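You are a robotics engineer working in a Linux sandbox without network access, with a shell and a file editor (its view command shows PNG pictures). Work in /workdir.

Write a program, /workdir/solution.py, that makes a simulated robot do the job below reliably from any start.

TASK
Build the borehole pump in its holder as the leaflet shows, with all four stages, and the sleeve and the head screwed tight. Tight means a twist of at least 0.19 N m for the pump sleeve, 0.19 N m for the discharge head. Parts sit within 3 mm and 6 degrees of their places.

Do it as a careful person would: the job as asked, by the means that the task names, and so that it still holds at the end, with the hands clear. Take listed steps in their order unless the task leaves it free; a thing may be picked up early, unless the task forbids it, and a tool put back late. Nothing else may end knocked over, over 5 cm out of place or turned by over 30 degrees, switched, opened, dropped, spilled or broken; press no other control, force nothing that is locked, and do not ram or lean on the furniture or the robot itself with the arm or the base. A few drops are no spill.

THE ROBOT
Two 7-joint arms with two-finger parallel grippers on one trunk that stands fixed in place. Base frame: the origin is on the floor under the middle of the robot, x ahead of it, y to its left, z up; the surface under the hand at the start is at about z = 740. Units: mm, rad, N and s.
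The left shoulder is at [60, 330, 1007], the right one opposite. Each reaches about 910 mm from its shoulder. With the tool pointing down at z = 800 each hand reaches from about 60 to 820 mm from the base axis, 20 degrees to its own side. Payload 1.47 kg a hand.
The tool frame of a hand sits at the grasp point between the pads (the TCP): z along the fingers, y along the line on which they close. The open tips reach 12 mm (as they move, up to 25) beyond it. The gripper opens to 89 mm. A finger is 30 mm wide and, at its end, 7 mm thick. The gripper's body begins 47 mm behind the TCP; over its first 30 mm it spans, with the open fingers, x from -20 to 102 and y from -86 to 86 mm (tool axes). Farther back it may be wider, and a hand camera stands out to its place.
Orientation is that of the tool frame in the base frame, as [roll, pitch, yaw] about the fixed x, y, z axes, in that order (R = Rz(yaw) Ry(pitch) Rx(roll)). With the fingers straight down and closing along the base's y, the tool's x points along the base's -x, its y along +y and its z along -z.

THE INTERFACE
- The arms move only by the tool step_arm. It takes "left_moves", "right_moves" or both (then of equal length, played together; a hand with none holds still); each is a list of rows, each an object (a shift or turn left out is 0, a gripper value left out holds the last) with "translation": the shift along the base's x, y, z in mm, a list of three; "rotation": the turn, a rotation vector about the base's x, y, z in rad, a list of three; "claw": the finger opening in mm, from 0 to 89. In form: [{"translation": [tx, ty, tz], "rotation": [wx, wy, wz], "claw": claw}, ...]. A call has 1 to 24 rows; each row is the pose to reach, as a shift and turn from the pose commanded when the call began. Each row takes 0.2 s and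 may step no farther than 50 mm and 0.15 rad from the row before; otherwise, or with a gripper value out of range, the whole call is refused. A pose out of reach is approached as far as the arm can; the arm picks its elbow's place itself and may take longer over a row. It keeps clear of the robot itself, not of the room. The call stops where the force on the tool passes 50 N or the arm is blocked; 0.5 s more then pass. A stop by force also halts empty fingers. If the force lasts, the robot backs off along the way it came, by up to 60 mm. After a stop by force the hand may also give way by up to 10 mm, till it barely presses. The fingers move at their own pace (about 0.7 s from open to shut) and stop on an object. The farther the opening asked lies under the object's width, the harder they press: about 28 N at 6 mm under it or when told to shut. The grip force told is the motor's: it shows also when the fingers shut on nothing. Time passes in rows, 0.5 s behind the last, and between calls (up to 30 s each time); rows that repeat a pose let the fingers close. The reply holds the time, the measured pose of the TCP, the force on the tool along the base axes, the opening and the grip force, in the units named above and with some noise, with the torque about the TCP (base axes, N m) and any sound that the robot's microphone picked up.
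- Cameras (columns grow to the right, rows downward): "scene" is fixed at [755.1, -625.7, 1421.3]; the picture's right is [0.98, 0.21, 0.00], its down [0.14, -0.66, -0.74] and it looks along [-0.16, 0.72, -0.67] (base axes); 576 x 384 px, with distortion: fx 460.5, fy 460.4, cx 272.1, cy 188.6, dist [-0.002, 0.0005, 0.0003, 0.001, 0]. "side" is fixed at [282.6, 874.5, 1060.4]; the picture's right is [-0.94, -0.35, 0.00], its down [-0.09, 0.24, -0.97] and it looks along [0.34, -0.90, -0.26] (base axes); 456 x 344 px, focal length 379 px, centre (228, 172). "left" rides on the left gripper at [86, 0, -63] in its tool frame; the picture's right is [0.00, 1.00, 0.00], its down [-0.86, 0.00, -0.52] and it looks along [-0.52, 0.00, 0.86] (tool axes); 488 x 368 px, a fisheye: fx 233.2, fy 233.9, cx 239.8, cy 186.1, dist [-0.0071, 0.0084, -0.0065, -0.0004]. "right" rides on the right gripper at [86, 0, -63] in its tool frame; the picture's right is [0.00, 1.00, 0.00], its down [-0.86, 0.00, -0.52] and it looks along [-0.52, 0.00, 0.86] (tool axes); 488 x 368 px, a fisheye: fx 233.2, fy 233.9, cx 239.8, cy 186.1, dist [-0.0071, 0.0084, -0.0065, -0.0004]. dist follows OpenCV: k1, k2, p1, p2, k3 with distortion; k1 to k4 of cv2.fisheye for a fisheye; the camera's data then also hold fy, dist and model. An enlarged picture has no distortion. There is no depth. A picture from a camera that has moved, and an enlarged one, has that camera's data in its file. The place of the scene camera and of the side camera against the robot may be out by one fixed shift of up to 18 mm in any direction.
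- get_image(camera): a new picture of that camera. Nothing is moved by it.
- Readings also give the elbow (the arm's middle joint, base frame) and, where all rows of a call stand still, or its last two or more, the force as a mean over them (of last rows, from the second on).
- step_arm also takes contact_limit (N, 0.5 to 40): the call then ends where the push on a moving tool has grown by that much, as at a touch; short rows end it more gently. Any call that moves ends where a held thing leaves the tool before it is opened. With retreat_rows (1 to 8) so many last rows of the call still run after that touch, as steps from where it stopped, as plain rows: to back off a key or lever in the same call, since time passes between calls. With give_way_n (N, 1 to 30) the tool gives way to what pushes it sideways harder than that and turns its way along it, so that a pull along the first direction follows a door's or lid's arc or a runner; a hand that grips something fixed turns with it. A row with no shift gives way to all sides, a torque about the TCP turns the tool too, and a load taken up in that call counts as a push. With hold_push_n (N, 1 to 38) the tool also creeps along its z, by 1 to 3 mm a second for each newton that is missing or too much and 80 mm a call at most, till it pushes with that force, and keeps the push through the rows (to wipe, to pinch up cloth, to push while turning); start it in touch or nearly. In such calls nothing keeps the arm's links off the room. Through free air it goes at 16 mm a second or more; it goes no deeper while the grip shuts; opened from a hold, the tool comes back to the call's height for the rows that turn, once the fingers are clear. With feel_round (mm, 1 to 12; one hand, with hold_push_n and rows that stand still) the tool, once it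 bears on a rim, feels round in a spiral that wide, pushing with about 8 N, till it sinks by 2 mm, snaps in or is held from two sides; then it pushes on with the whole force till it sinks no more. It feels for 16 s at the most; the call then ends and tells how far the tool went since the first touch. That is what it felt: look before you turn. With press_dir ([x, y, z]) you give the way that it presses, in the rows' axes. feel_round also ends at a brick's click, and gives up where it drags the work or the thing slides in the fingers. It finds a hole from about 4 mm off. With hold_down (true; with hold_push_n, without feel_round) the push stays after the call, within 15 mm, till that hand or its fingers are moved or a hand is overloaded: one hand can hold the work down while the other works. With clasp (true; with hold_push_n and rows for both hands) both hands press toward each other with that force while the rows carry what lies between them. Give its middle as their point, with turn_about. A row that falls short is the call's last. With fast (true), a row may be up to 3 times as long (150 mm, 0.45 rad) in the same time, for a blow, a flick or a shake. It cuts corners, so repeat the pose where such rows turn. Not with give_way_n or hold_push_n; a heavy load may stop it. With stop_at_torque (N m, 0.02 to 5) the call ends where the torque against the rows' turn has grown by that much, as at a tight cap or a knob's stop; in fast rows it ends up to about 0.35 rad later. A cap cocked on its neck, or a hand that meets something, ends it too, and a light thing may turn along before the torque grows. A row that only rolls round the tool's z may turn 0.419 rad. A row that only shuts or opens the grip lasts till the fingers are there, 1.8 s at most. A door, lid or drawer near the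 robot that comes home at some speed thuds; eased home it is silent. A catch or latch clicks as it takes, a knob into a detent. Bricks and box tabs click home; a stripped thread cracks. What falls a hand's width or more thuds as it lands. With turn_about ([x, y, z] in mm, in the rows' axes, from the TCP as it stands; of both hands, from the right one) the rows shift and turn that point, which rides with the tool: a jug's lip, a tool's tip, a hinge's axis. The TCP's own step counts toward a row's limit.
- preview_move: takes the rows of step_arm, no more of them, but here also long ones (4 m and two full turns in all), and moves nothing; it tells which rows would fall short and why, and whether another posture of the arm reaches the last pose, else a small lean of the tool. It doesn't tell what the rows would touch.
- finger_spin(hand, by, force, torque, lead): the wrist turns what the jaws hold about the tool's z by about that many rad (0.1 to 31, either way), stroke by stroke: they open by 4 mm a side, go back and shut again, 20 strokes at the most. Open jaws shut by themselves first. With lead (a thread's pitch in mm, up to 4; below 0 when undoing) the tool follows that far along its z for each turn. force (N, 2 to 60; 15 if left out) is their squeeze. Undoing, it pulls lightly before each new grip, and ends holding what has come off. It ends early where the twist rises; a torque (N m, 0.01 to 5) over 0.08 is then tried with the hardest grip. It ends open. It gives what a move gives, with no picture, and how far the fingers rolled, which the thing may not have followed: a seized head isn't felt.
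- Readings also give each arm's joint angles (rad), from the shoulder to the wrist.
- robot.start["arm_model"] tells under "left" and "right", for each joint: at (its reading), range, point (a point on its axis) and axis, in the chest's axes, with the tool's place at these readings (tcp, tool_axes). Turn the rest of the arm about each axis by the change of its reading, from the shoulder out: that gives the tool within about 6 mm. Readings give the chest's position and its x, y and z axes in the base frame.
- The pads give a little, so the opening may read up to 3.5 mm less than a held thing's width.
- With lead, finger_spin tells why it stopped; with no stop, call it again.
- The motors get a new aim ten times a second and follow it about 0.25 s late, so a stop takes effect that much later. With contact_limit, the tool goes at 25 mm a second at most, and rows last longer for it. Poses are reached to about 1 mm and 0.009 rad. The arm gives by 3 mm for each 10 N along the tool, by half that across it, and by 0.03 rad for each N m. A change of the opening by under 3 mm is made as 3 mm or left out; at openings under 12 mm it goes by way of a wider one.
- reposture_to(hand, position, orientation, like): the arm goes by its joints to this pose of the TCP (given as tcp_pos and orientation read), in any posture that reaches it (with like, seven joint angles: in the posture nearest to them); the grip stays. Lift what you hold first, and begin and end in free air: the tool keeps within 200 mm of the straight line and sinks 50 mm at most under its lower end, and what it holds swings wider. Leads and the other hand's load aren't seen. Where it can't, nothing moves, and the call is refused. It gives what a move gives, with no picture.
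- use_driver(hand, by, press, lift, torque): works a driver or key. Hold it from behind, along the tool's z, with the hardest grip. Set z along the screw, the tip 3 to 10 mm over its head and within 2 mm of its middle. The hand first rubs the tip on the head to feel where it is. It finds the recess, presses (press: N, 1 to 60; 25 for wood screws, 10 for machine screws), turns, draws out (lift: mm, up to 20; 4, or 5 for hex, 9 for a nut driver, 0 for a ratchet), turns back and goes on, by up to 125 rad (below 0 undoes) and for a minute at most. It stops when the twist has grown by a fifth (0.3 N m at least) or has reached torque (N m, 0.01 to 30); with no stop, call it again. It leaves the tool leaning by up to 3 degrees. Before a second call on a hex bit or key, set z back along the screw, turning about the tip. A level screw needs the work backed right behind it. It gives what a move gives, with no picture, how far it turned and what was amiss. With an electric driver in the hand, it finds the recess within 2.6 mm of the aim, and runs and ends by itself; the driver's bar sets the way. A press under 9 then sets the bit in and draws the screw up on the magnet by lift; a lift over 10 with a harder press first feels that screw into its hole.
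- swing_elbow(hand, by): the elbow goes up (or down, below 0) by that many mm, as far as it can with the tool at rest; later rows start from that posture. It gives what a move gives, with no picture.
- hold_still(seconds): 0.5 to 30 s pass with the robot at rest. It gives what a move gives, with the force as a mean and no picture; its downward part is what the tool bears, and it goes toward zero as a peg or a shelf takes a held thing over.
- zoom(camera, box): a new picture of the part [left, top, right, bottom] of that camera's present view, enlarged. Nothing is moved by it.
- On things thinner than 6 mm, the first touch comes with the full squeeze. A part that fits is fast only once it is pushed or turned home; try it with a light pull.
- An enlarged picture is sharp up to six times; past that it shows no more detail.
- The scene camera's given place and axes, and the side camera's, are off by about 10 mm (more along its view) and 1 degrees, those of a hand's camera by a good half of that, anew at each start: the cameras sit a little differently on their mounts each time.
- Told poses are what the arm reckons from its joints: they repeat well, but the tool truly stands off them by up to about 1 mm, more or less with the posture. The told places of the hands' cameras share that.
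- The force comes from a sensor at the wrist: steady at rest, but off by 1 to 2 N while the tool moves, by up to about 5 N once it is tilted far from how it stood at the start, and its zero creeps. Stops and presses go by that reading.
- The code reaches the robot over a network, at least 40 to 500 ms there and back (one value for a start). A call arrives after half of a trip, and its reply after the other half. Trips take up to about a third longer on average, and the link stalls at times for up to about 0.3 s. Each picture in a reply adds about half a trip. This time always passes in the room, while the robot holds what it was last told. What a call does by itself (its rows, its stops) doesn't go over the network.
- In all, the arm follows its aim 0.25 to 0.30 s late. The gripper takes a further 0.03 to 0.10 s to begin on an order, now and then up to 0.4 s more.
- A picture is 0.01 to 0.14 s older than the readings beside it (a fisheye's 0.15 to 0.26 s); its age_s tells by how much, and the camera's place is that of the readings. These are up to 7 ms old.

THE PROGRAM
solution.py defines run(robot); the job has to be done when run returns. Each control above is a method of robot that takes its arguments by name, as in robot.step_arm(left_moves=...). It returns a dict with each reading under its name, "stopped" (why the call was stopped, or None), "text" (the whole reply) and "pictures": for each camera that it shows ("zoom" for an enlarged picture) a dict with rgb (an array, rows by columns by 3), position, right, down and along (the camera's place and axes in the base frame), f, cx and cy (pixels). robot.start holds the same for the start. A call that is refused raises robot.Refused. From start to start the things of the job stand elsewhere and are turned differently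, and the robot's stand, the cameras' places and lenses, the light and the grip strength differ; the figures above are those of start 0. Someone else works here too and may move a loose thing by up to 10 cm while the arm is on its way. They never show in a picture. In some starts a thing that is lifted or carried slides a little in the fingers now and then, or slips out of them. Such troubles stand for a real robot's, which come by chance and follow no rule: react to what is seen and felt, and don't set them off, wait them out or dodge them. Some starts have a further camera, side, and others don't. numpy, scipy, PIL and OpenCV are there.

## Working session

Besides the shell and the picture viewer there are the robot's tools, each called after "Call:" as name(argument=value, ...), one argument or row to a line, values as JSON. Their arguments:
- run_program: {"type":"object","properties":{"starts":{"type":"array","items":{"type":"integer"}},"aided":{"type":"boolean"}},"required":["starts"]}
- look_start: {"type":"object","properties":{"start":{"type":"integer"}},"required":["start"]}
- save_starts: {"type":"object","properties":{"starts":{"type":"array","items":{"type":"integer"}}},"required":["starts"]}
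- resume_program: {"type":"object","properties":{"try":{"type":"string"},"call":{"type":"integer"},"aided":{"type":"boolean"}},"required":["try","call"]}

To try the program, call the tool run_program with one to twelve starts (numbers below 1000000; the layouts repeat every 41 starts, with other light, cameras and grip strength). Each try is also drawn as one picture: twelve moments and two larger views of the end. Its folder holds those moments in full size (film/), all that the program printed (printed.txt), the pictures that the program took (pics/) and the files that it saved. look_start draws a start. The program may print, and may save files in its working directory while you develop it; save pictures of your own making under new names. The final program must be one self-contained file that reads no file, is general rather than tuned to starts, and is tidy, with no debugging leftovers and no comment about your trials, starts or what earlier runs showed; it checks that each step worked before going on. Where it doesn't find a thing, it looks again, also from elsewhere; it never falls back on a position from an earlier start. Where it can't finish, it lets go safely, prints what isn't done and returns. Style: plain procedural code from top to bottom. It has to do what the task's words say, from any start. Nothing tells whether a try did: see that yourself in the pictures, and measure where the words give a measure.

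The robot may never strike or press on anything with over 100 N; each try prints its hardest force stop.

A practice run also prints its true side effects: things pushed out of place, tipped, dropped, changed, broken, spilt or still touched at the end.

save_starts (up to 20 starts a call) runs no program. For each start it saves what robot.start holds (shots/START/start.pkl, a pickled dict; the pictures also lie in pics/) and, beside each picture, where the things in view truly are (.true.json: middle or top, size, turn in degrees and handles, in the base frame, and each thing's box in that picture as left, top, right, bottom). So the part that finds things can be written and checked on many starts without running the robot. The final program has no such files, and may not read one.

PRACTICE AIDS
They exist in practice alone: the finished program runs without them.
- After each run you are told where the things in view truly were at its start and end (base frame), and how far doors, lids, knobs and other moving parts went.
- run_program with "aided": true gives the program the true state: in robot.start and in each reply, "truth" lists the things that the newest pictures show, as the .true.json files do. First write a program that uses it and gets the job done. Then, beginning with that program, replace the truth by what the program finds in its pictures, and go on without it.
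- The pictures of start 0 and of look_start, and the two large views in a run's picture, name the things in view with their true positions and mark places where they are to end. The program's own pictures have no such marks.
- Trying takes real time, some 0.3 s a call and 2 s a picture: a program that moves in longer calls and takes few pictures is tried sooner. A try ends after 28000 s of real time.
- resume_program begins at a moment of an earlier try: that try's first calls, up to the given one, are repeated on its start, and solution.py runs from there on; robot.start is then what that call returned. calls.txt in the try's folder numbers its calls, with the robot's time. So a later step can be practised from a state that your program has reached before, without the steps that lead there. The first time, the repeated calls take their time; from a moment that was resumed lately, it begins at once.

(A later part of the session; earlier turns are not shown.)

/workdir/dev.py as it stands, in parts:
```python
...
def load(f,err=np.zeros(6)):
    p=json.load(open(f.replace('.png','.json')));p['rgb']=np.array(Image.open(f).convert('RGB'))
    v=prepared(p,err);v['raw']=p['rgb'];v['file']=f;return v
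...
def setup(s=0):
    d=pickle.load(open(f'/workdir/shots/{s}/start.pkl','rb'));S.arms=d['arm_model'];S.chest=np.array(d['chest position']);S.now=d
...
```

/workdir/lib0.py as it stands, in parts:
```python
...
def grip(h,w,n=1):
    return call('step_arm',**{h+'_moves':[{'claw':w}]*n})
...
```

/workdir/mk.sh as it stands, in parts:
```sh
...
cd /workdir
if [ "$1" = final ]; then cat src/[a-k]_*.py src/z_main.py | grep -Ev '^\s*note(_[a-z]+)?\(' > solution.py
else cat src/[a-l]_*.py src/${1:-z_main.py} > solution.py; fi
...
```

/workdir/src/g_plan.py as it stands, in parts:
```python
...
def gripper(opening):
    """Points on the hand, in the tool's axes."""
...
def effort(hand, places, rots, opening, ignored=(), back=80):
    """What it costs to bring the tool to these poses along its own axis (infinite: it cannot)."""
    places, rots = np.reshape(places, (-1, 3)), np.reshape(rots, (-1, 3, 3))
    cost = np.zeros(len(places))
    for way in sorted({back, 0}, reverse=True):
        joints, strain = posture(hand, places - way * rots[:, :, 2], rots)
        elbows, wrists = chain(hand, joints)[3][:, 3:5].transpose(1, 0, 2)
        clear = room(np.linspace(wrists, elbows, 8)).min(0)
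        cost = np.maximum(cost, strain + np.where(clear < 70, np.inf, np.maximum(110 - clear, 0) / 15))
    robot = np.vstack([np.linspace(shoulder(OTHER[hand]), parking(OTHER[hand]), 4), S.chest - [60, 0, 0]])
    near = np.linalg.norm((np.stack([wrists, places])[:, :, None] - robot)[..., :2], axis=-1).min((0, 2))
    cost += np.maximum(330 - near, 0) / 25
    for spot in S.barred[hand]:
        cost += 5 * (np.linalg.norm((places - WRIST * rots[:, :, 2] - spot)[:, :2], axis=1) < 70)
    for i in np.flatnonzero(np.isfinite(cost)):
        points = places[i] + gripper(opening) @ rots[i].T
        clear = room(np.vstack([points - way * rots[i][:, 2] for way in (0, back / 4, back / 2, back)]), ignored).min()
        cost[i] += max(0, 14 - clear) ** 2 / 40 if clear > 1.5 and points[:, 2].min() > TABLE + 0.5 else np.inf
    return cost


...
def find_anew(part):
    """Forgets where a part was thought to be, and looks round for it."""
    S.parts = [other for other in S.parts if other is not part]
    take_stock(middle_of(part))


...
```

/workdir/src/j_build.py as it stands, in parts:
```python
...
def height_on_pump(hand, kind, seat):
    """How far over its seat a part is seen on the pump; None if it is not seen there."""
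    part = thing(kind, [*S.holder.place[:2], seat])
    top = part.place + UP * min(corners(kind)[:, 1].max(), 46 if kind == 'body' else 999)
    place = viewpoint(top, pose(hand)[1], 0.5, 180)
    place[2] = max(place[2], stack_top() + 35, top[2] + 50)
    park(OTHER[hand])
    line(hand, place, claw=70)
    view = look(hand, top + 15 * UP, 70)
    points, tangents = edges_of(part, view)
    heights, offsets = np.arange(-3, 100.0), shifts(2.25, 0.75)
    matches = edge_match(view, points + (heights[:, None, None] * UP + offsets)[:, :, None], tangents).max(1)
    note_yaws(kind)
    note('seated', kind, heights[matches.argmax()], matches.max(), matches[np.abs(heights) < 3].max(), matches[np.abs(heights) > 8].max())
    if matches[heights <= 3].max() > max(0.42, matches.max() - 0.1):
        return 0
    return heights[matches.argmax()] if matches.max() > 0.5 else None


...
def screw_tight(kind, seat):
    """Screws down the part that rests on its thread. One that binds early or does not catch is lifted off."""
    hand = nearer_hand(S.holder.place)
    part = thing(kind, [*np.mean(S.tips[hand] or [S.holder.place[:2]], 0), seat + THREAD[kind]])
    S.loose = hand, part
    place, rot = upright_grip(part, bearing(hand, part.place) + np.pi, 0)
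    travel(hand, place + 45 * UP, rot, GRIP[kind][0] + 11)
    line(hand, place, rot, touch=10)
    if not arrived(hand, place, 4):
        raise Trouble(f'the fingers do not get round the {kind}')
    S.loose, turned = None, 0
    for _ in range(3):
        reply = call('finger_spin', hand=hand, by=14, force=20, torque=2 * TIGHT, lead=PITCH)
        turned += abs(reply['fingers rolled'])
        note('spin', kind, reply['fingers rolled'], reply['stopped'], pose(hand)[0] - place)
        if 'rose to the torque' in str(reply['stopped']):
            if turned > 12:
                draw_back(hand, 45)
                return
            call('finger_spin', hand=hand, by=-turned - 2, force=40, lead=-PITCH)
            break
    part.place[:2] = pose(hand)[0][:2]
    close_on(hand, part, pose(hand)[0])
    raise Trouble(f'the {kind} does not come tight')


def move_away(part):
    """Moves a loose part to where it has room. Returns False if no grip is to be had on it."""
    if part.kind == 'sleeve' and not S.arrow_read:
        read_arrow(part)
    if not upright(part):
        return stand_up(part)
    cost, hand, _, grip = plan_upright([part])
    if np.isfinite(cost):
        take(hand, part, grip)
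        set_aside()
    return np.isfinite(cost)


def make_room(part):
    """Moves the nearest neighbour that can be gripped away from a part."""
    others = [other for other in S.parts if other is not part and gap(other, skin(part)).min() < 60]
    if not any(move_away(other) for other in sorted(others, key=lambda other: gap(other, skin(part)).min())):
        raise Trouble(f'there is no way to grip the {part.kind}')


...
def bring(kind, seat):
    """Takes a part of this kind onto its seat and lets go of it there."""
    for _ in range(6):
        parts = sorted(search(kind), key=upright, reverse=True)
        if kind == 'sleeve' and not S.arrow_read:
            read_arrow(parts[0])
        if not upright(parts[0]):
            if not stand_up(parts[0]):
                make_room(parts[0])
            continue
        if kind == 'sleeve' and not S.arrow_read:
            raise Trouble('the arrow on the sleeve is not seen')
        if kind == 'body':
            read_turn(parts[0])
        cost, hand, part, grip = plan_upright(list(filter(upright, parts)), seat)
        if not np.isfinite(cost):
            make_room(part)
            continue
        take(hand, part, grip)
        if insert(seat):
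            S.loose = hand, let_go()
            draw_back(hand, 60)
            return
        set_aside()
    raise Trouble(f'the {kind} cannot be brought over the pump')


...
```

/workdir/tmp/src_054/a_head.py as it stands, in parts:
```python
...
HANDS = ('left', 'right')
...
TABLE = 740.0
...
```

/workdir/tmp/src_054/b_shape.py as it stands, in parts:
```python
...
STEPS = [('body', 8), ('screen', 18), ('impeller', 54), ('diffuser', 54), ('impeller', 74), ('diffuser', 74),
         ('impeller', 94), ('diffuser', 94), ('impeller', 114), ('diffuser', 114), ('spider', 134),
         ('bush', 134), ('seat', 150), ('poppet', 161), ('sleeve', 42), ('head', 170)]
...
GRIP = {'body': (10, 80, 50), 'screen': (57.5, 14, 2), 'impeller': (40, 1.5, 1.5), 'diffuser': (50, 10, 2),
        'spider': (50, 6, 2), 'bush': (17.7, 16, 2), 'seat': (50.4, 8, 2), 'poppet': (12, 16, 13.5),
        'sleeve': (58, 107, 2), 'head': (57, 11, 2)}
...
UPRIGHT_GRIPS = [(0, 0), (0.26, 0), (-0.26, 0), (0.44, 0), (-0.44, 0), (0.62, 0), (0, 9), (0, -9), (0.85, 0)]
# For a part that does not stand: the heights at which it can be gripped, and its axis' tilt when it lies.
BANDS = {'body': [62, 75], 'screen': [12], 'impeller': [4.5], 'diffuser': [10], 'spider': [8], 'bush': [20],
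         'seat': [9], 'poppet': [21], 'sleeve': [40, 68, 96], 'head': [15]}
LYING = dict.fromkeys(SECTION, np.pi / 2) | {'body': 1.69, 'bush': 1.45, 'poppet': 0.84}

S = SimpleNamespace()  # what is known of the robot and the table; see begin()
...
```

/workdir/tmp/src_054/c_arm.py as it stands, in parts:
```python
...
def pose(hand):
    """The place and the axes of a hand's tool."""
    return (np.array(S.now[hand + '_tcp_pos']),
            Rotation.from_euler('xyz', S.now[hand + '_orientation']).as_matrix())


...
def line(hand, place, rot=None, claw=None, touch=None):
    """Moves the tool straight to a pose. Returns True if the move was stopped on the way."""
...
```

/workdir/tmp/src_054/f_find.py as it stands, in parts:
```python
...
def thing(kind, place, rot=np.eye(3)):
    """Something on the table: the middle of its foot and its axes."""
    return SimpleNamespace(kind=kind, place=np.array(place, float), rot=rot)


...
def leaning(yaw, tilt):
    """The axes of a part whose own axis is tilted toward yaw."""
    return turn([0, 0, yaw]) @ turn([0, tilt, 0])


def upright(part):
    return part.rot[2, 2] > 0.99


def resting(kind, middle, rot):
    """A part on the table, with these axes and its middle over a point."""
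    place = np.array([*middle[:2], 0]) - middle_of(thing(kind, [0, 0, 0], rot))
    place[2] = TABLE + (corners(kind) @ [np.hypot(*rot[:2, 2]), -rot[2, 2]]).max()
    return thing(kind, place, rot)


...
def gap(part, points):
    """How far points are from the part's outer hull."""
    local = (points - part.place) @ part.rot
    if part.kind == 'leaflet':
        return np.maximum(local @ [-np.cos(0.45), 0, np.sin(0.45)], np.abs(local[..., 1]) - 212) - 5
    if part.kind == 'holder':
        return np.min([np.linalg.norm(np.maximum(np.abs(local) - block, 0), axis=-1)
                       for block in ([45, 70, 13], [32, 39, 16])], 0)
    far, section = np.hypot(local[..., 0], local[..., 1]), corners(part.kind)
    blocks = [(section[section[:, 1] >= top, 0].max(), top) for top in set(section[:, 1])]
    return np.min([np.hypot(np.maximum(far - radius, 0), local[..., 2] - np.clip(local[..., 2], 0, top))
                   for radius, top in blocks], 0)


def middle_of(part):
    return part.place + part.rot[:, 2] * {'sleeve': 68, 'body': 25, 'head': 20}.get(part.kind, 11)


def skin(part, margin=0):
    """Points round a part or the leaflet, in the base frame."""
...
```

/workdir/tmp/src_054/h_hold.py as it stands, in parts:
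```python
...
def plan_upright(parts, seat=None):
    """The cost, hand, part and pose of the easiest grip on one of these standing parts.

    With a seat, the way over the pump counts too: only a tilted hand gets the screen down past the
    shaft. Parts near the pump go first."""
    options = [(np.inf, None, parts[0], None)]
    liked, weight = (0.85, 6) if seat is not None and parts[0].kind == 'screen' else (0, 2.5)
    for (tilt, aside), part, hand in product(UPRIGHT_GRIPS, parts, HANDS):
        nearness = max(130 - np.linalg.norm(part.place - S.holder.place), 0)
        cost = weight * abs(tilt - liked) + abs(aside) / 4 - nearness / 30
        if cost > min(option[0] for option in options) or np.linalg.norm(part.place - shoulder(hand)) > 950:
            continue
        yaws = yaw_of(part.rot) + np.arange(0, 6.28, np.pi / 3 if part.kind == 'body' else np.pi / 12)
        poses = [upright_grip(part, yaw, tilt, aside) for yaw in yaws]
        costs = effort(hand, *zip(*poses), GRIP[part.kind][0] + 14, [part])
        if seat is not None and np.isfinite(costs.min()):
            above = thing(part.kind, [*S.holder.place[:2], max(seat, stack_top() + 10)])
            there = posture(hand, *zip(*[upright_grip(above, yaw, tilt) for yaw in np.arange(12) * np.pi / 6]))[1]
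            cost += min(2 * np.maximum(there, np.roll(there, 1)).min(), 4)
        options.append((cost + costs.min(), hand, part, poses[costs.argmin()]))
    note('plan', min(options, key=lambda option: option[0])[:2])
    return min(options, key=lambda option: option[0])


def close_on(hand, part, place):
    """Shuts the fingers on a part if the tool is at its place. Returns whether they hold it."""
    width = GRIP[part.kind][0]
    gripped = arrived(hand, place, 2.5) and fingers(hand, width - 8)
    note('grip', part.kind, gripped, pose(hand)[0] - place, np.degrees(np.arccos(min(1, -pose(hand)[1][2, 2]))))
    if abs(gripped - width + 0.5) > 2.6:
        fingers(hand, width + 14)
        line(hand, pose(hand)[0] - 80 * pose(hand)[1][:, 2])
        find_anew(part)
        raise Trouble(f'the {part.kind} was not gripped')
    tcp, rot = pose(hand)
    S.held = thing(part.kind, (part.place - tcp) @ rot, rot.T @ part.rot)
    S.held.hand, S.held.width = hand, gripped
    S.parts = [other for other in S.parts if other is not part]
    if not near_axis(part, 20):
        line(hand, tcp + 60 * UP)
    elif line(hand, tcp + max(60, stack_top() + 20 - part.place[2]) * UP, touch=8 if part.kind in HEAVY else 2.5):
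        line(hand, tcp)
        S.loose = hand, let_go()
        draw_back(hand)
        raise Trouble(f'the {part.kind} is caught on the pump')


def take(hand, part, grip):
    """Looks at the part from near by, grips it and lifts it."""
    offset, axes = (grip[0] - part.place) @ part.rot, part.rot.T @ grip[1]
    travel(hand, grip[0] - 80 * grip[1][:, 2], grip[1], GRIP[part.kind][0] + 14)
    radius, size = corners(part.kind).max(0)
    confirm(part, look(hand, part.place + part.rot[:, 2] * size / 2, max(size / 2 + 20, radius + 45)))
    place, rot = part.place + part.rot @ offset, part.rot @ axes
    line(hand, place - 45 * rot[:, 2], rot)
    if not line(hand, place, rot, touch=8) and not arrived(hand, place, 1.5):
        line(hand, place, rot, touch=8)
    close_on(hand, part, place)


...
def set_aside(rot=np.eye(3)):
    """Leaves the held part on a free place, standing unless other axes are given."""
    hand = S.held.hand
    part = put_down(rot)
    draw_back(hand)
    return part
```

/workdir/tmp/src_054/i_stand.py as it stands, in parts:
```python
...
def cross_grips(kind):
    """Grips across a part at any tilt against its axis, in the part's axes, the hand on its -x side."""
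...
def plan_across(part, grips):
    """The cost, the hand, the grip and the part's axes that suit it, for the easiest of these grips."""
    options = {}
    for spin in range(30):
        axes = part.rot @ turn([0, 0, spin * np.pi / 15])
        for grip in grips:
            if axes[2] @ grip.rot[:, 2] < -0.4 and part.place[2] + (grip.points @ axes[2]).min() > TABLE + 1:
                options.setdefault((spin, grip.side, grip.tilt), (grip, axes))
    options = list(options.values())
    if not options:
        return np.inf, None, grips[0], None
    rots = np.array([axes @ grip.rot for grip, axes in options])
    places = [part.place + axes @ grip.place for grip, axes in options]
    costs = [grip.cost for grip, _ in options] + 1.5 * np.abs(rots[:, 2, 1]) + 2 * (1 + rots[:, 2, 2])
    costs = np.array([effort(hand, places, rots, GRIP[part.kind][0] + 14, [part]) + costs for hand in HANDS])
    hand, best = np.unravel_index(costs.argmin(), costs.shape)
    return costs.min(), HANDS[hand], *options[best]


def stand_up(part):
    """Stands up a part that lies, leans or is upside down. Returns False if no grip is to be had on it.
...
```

View /workdir/tmp/a.png

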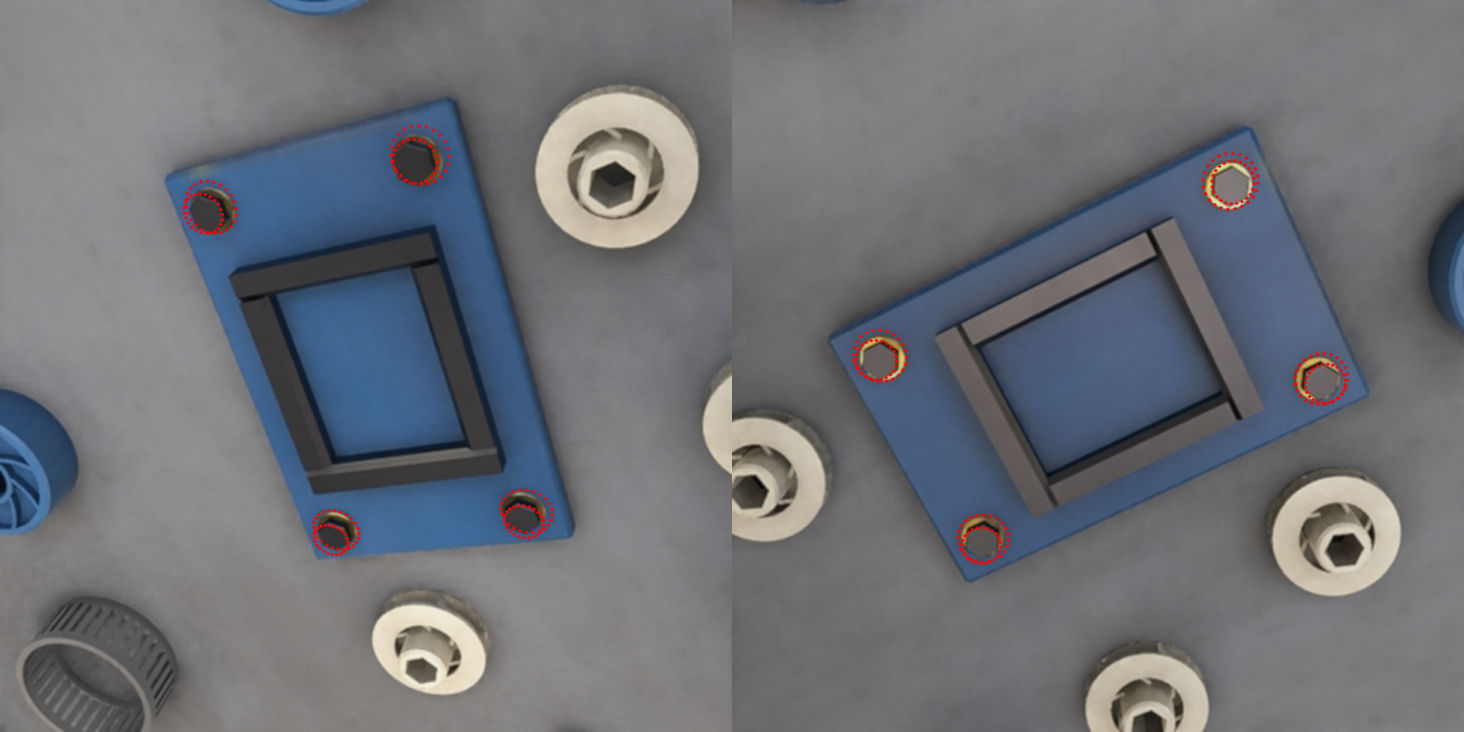

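```bash
cd /workdir; cat > t41.py <<'EOF'
from dev import *
import time
from multiprocessing import Pool
setup(0);S.holder,S.leaflet,p30=pickle.load(open('tmp/poppet30.pkl','rb'))
S.barred={h:[] for h in HANDS};S.held=None;S.parts=[]
def trial(a):
    kind,seed=a;rng=np.random.default_rng(seed)
    n=max(i for i,(k,_) in enumerate(STEPS) if k==kind)
    S.stack=[thing(k,[*S.holder.place[:2],TABLE+z]) for k,z in STEPS[:n]]
    while True:
        tilt=rng.choice([0,LYING[kind],np.pi] if kind!='poppet' else [0,0.84,0.84,2.1])
        xy=S.holder.place[:2]+rng.uniform(-110,110,2)
        part=resting(kind,xy,leaning(rng.uniform(0,6.28),tilt))
        if np.linalg.norm(xy-S.holder.place[:2])>125: continue
        def hit():
            l=np.abs((skin(part)-S.holder.place)@S.holder.rot)
            return (l<[45,70,7]).all(1).any(),(l<[33,40,16]).all(1).any() or (np.abs(l-[33,58,0])<[7,7,13]).all(1).any()
        if hit()[0]:
            if not (np.abs((middle_of(part)-S.holder.place)@S.holder.rot)[:2]<[45,70]).all(): continue
            part.place[2]+=7.1
        if not hit()[1] and min(gap(o,skin(part)).min() for o in S.stack)>0 and np.linalg.norm(xy-S.holder.place[:2])>40: break
    S.parts=[part];t=time.time()
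    cost=plan_upright([part])[0] if upright(part) else plan_across(part,cross_grips(kind))[0]
    return kind,tilt,np.isfinite(cost),time.time()-t,(middle_of(part)-S.holder.place).round()
if __name__=='__main__':
    with Pool(os.cpu_count()) as pool: R=pool.map(trial,[(k,s) for k in ('impeller','diffuser','spider','bush','seat','poppet','head') for s in range(24)])
    for k in dict.fromkeys(r[0] for r in R):
        print(k,{round(float(t),2):f"{sum(r[2] for r in R if r[:2]==(k,t))}/{sum(r[:2]==(k,t) for r in R)}" for t in sorted({r[1] for r in R if r[0]==k})},'max s',round(max(r[3] for r in R if r[0]==k),1))
        if len(sys.argv)>1: print('   ',[(round(float(r[1]),1),*map(int,r[4][:2])) for r in R if r[0]==k and not r[2]])
EOF
nproc; export OMP_NUM_THREADS=1 OPENBLAS_NUM_THREADS=1; time python3 t41.py
python3 - <<'EOF'
p='src/f_find.py';s=open(p).read()
old='''        return np.min([np.linalg.norm(np.maximum(np.abs(local) - block, 0), axis=-1)
                       for block in ([45, 70, 13], [32, 39, 16])], 0)
'''
new='''        plate, frame, bolt = ((0, 0, 0), (45, 70, 8)), ((0, 0, 0), (32, 39, 16)), ((33, 58, 0), (6, 6, 13))
        return np.min([np.linalg.norm(np.maximum(np.abs(np.abs(local) - middle) - half, 0), axis=-1)
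                       for middle, half in (plate, frame, bolt)], 0)
'''
assert old in s;open(p,'w').write(s.replace(old,new))
p='src/i_stand.py';s=open(p).read()
old='''            if axes[2] @ grip.rot[:, 2] < -0.4 and part.place[2] + (grip.points @ axes[2]).min() > TABLE + 1:
                options.setdefault((spin, grip.side, grip.tilt), (grip, axes))
'''
new='''            if (spin, grip.side, grip.tilt) not in options and axes[2] @ grip.rot[:, 2] < -0.4:
                points = part.place + grip.points @ axes.T
                if points[:, 2].min() > TABLE + 1 and gap(S.holder, points).min() > 3:
                    options[spin, grip.side, grip.tilt] = grip, axes
'''
assert old in s;open(p,'w').write(s.replace(old,new))
EOF
time python3 t41.py v
```

```text
2
impeller {0.0: '4/4', 1.57: '5/5', 3.14: '13/15'} max s 0.3
diffuser {0.0: '5/5', 1.57: '7/7', 3.14: '12/12'} max s 0.5
spider {0.0: '5/5', 1.57: '7/7', 3.14: '12/12'} max s 0.5
bush {0.0: '4/4', 1.45: '4/5', 3.14: '0/15'} max s 0.7
seat {0.0: '5/5', 1.57: '7/7', 3.14: '12/12'} max s 0.7
poppet {0.0: '2/2', 0.84: '12/12', 2.1: '0/10'} max s 1.3
head {0.0: '5/5', 1.57: '5/5', 3.14: '13/14'} max s 0.8
impeller {0.0: '4/4', 1.57: '5/5', 3.14: '14/15'} max s 0.4
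    [(3.1, 68, 3)]
diffuser {0.0: '5/5', 1.57: '7/7', 3.14: '12/12'} max s 0.5
    []
spider {0.0: '5/5', 1.57: '7/7', 3.14: '12/12'} max s 0.5
    []
bush {0.0: '4/4', 1.45: '4/5', 3.14: '0/15'} max s 0.4
    [(3.1, -51, -101), (3.1, -58, 66), (3.1, 2, 105), (3.1, 68, 3), (3.1, 87, 61), (3.1, 107, -40), (3.1, 48, 91), (3.1, -64, 72), (3.1, 78, 68), (3.1, -96, 32), (3.1, 69, -34), (1.4, -15, -89), (3.1, -75, 13), (3.1, -9, -83), (3.1, 29, 106), (3.1, -66, -91)]
seat {0.0: '5/5', 1.57: '7/7', 3.14: '12/12'} max s 0.6
    []
poppet {0.0: '2/2', 0.84: '12/12', 2.1: '0/10'} max s 1.3
    [(2.1, -51, -101), (2.1, -44, 69), (2.1, -58, 66), (2.1, 87, 61), (2.1, 48, 91), (2.1, -64, 72), (2.1, 78, 68), (2.1, 69, -34), (2.1, 29, 106), (2.1, -66, -91)]
head {0.0: '5/5', 1.57: '5/5', 3.14: '13/14'} max s 0.7
    [(3.1, 68, 3)]
real	0m37.130s
user	1m8.308s
sys	0m0.079s

real	0m34.726s
user	1m3.174s
sys	0m0.075s
```

```bash
cd /workdir; python3 - <<'EOF'
def sub(p,old,new):
    s=open(p).read();assert s.count(old)==1,(p,old,s.count(old));open(p,'w').write(s.replace(old,new))
import glob
def where(old):
    f=[p for p in glob.glob('src/[a-k]_*.py') if old in open(p).read()];assert len(f)==1,(old,f);return f[0]
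def rep(old,new): sub(where(old),old,new)
rep('''# For a part that does not stand: the heights at which it can be gripped, and its axis' tilt when it lies.
BANDS = {'body': [62, 75], 'screen': [12], 'impeller': [4.5], 'diffuser': [10], 'spider': [8], 'bush': [20],
         'seat': [9], 'poppet': [21], 'sleeve': [40, 68, 96], 'head': [15]}
''','''# For a part that does not stand: where it can be gripped (height, width), and its axis' tilt when it lies.
BANDS = {'body': [(62, 10), (75, 10)], 'screen': [(12, 57.5)], 'impeller': [(4.5, 40)], 'diffuser': [(10, 50)],
         'spider': [(8, 50)], 'bush': [(20, 17.7), (17.5, 17.7)], 'seat': [(9, 50.4)],
         'poppet': [(21, 12), (9.3, 30)], 'sleeve': [(40, 58), (68, 58), (96, 58)], 'head': [(15, 57)]}
''')
rep('''    cost = np.zeros(len(places))
    for way in''','''    cost, openings = np.zeros(len(places)), np.broadcast_to(opening, len(places))
    for way in''')
rep("places[i] + gripper(opening) @ rots[i].T","places[i] + gripper(openings[i]) @ rots[i].T")
rep('''def close_on(hand, part, place):
    """Shuts the fingers on a part if the tool is at its place. Returns whether they hold it."""
    width = GRIP[part.kind][0]
''','''def close_on(hand, part, place, width):
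    """Shuts the fingers on a part of this width, if the tool is at its place, and lifts it."""
''')
rep("def take(hand, part, grip):","def take(hand, part, grip, width):")
rep("grip[1], GRIP[part.kind][0] + 14)","grip[1], width + 14)")
rep('''        line(hand, place, rot, touch=8)
    close_on(hand, part, place)
''','''        line(hand, place, rot, touch=8)
    close_on(hand, part, place, width)
''')
rep("close_on(hand, part, pose(hand)[0])","close_on(hand, part, pose(hand)[0], GRIP[kind][0])")
rep('''        take(hand, part, grip)
        set_aside()
''','''        take(hand, part, grip, GRIP[part.kind][0])
        set_aside()
''')
rep('''        take(hand, part, grip)
        if insert''','''        take(hand, part, grip, GRIP[kind][0])
        if insert''')
rep('''    With a seat, the way over the pump counts too: only a tilted hand gets the screen down past the
    shaft. Parts near the pump go first."""''','''    With a seat, the way over the pump counts too: a lowered camera sights the part too flatly, and only
    a tilted hand gets the screen down past the shaft. Parts near the pump go first."""''')
rep('''    for (tilt, aside), part, hand in product(UPRIGHT_GRIPS, parts, HANDS):
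''','''    grips = [(tilt, aside) for tilt, aside in UPRIGHT_GRIPS if tilt >= 0 or seat is None]
    for (tilt, aside), part, hand in product(grips, parts, HANDS):
''')
rep('''    """Moves the nearest neighbour that can be gripped away from a part."""
    others = [other for other in S.parts if other is not part and gap(other, skin(part)).min() < 60]
    if not any(move_away(other) for other in sorted(others, key=lambda other: gap(other, skin(part)).min())):
''','''    """Moves a part to where it has room, or else the nearest of its neighbours that can be gripped."""
    others = [other for other in S.parts if other is not part and gap(other, skin(part)).min() < 60]
    others.sort(key=lambda other: gap(other, skin(part)).min())
    if not any(move_away(other) for other in [part] + others):
        find_anew(part)
''')
rep('''            if not stand_up(parts[0]):
                make_room(parts[0])
''','''            make_room(parts[0])
''')
rep("> max(0.42, matches.max() - 0.1):","> max(0.8 if kind == 'poppet' else 0.42, matches.max() - 0.1):")
rep("    return heights[matches.argmax()] if matches.max() > 0.5 else None",
    "    return heights[matches.argmax()] if matches.max() > 0.5 and kind != 'poppet' else None")
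EOF
sed -n '/^def cross_grips/,$p' src/i_stand.py; sed -n '/^def seated/,/^def screw/p' src/j_build.py; cat src/z_main.py | head -8; ls src
```

```text
def cross_grips(kind):
    """Grips across a part at any tilt against its axis, in the part's axes, the hand on its -x side."""
    width, grips = GRIP[kind][0], []
    lying = resting(kind, [0, 0], leaning(0, LYING[kind]))
    for side, tilt, band, aside, depth in product((0, np.pi), np.arange(16) * 0.2, BANDS[kind],
                                                  (-11, -6, 0, 6, 11), (3, 8, 14)):
        rot = turn([0, -tilt, 0]) @ aim(side)
        place = band * UP - rot @ [aside, 0, tip(width) - depth]
        points = place + gripper(width + 2) @ rot.T
        stands = points[:, 2].min() > -6 and tilt < (1.45 if side else 0.85)
        lies = (lying.place + points @ lying.rot.T)[:, 2].min() > TABLE + 1 and abs(tilt - LYING[kind]) < 1.1
        if (stands or lies) and gap(thing(kind, [0, 0, 0]), points).min() > 0.3:
            cost = (abs(aside) + 14 - depth) / 12 + (max(tilt - 0.8, 0) if stands else 3)
            grips.append(SimpleNamespace(cost=cost, side=side, tilt=tilt, place=place, rot=rot, points=points,
                                         stands=stands, lies=lies))
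    sides = {grip.side for grip in grips if grip.stands and grip.lies}
    return sorted([grip for grip in grips if grip.stands or grip.side in sides], key=lambda grip: grip.cost)


def plan_across(part, grips):
    """The cost, the hand, the grip and the part's axes that suit it, for the easiest of these grips."""
    options = {}
    for spin in range(30):
        axes = part.rot @ turn([0, 0, spin * np.pi / 15])
        for grip in grips:
            if (spin, grip.side, grip.tilt) not in options and axes[2] @ grip.rot[:, 2] < -0.4:
                points = part.place + grip.points @ axes.T
                if points[:, 2].min() > TABLE + 1 and gap(S.holder, points).min() > 3:
                    options[spin, grip.side, grip.tilt] = grip, axes
    options = list(options.values())
    if not options:
        return np.inf, None, grips[0], None
    rots = np.array([axes @ grip.rot for grip, axes in options])
    places = [part.place + axes @ grip.place for grip, axes in options]
    costs = [grip.cost for grip, _ in options] + 1.5 * np.abs(rots[:, 2, 1]) + 2 * (1 + rots[:, 2, 2])
    costs = np.array([effort(hand, places, rots, GRIP[part.kind][0] + 14, [part]) + costs for hand in HANDS])
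    hand, best = np.unravel_index(costs.argmin(), costs.shape)
    return costs.min(), HANDS[hand], *options[best]


def stand_up(part):
    """Stands up a part that lies, leans or is upside down. Returns False if no grip is to be had on it.

    Where the first grip does not allow it, the part is laid down and the loosened fingers pivot round it."""
    grips = cross_grips(part.kind)
    cost, hand, grip, axes = plan_across(part, grips)
    note('across', part.kind, cost, hand, grip.side, grip.tilt, grip.stands)
    if not np.isfinite(cost):
        return False
    part.rot = axes
    take(hand, part, (part.place + axes @ grip.place, axes @ grip.rot))
    if not grip.stands:
        grip = min([other for other in grips if other.stands and other.lies and other.side == grip.side],
                   key=lambda other: other.cost + abs(other.tilt - LYING[part.kind] / 2))
        part = put_down(leaning(0, LYING[part.kind]), (grip.place, grip.rot))
        place = part.place + part.rot @ grip.place
        line(hand, place, part.rot @ grip.rot, touch=8)
        close_on(hand, part, place)
    part = set_aside()
    if part.kind != 'sleeve':
        find_anew(part)
    return True
def seated(kind, seat):
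    """Finds out where the part went that last left the fingers. Returns True if it is on its seat."""
    (hand, part), S.loose = S.loose, None
    if part.kind == kind and near_axis(part, 40):
        height = height_on_pump(hand, kind, seat)
        found = thing(kind, [*S.holder.place[:2], seat + (15 if height is None else height)])
        if height is None:
            found = study(kind, middle_of(found), found.place[2] - TABLE)
        if found and near_axis(found, 15) and found.place[2] > seat - 3:
            if upright(found) and found.place[2] < seat + 3 and near_axis(found, 3):
                return True
            S.parts.append(found)
            move_away(found)
            return False
    take_stock(part.place)
    return False


def screw_tight(kind, seat):


def run(robot):
    begin(robot)
    try:
        get_bearings()
        for kind, seat in STEPS:
            build_in(kind, TABLE + seat)
a_head.py
b_shape.py
c_arm.py
d_cam.py
e_see.py
f_find.py
g_plan.py
h_hold.py
i_stand.py
j_build.py
k_begin.py
l_notes.py
y_drop.py
y_exp.py
y_flip.py
y_off.py
z_main.py
```

```bash
cd /workdir && ls src && cat mk.sh && cat src/i_stand.py
```

```text
a_head.py
b_shape.py
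c_arm.py
d_cam.py
e_see.py
f_find.py
g_plan.py
h_hold.py
i_stand.py
j_build.py
k_begin.py
l_notes.py
y_drop.py
y_exp.py
y_flip.py
y_off.py
z_main.py
#!/bin/bash
cd /workdir
if [ "$1" = final ]; then cat src/[a-k]_*.py src/z_main.py | grep -Ev '^\s*note(_[a-z]+)?\(' > solution.py
else cat src/[a-l]_*.py src/${1:-z_main.py} > solution.py; fi
python3 -m py_compile solution.py; wc -l solution.py


# ---------------------------------------------------------------- standing parts up

def label_end(sleeve, view):
    """Above 0 if the label is seen near the sleeve's top, below 0 if near its foot, else 0."""
    level = np.log(sample(view['rgb'], project(view, wall(sleeve, view))).mean(2) + 20)
    printed = np.abs(np.diff(level, axis=1)) > 0.15
    surplus = printed[:, -24:].mean() - printed[:, :24].mean()
    note('label', surplus)
    return surplus * (abs(surplus) > 0.025)


def read_arrow(sleeve):
    """Looks round the sleeve for its label and turns the sleeve's axes the way of the arrow."""
    if abs(sleeve.rot[2, 2]) > 0.9:
        sides, slopes = np.arange(5) * 0.8 * np.pi, (0.9, 0.7)
    else:
        sides, slopes = np.arctan2(*sleeve.rot[1::-1, 2]) + np.array([1.57, -1.57]), (0.9, 0.7, 0.5, 0.25, 0)
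    for side in sides:
        view = view_from(middle_of(sleeve), side + np.array([-0.4, 0, 0.4]), slopes, 280, 90)
        if view is None:
            continue
        confirm(sleeve, view)
        end = label_end(sleeve, view)
        if end < 0:
            vars(sleeve).update(vars(reversed_(sleeve)))
        if end:
            S.arrow_read = True
            return


def cross_grips(kind):
    """Grips across a part at any tilt against its axis, in the part's axes, the hand on its -x side."""
    width, grips = GRIP[kind][0], []
    lying = resting(kind, [0, 0], leaning(0, LYING[kind]))
    for side, tilt, band, aside, depth in product((0, np.pi), np.arange(16) * 0.2, BANDS[kind],
                                                  (-11, -6, 0, 6, 11), (3, 8, 14)):
        rot = turn([0, -tilt, 0]) @ aim(side)
        place = band * UP - rot @ [aside, 0, tip(width) - depth]
        points = place + gripper(width + 2) @ rot.T
        stands = points[:, 2].min() > -6 and tilt < (1.45 if side else 0.85)
        lies = (lying.place + points @ lying.rot.T)[:, 2].min() > TABLE + 1 and abs(tilt - LYING[kind]) < 1.1
        if (stands or lies) and gap(thing(kind, [0, 0, 0]), points).min() > 0.3:
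            cost = (abs(aside) + 14 - depth) / 12 + (max(tilt - 0.8, 0) if stands else 3)
            grips.append(SimpleNamespace(cost=cost, side=side, tilt=tilt, place=place, rot=rot, points=points,
                                         stands=stands, lies=lies))
    sides = {grip.side for grip in grips if grip.stands and grip.lies}
    return sorted([grip for grip in grips if grip.stands or grip.side in sides], key=lambda grip: grip.cost)


def plan_across(part, grips):
    """The cost, the hand, the grip and the part's axes that suit it, for the easiest of these grips."""
    options = {}
    for spin in range(30):
        axes = part.rot @ turn([0, 0, spin * np.pi / 15])
        for grip in grips:
            if (spin, grip.side, grip.tilt) not in options and axes[2] @ grip.rot[:, 2] < -0.4:
                points = part.place + grip.points @ axes.T
                if points[:, 2].min() > TABLE + 1 and gap(S.holder, points).min() > 3:
                    options[spin, grip.side, grip.tilt] = grip, axes
    options = list(options.values())
    if not options:
        return np.inf, None, grips[0], None
    rots = np.array([axes @ grip.rot for grip, axes in options])
    places = [part.place + axes @ grip.place for grip, axes in options]
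    costs = [grip.cost for grip, _ in options] + 1.5 * np.abs(rots[:, 2, 1]) + 2 * (1 + rots[:, 2, 2])
    costs = np.array([effort(hand, places, rots, GRIP[part.kind][0] + 14, [part]) + costs for hand in HANDS])
    hand, best = np.unravel_index(costs.argmin(), costs.shape)
    return costs.min(), HANDS[hand], *options[best]


def stand_up(part):
    """Stands up a part that lies, leans or is upside down. Returns False if no grip is to be had on it.

    Where the first grip does not allow it, the part is laid down and the loosened fingers pivot round it."""
    grips = cross_grips(part.kind)
    cost, hand, grip, axes = plan_across(part, grips)
    note('across', part.kind, cost, hand, grip.side, grip.tilt, grip.stands)
    if not np.isfinite(cost):
        return False
    part.rot = axes
    take(hand, part, (part.place + axes @ grip.place, axes @ grip.rot))
    if not grip.stands:
        grip = min([other for other in grips if other.stands and other.lies and other.side == grip.side],
                   key=lambda other: other.cost + abs(other.tilt - LYING[part.kind] / 2))
        part = put_down(leaning(0, LYING[part.kind]), (grip.place, grip.rot))
        place = part.place + part.rot @ grip.place
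        line(hand, place, part.rot @ grip.rot, touch=8)
        close_on(hand, part, place)
    part = set_aside()
    if part.kind != 'sleeve':
        find_anew(part)
    return True
```

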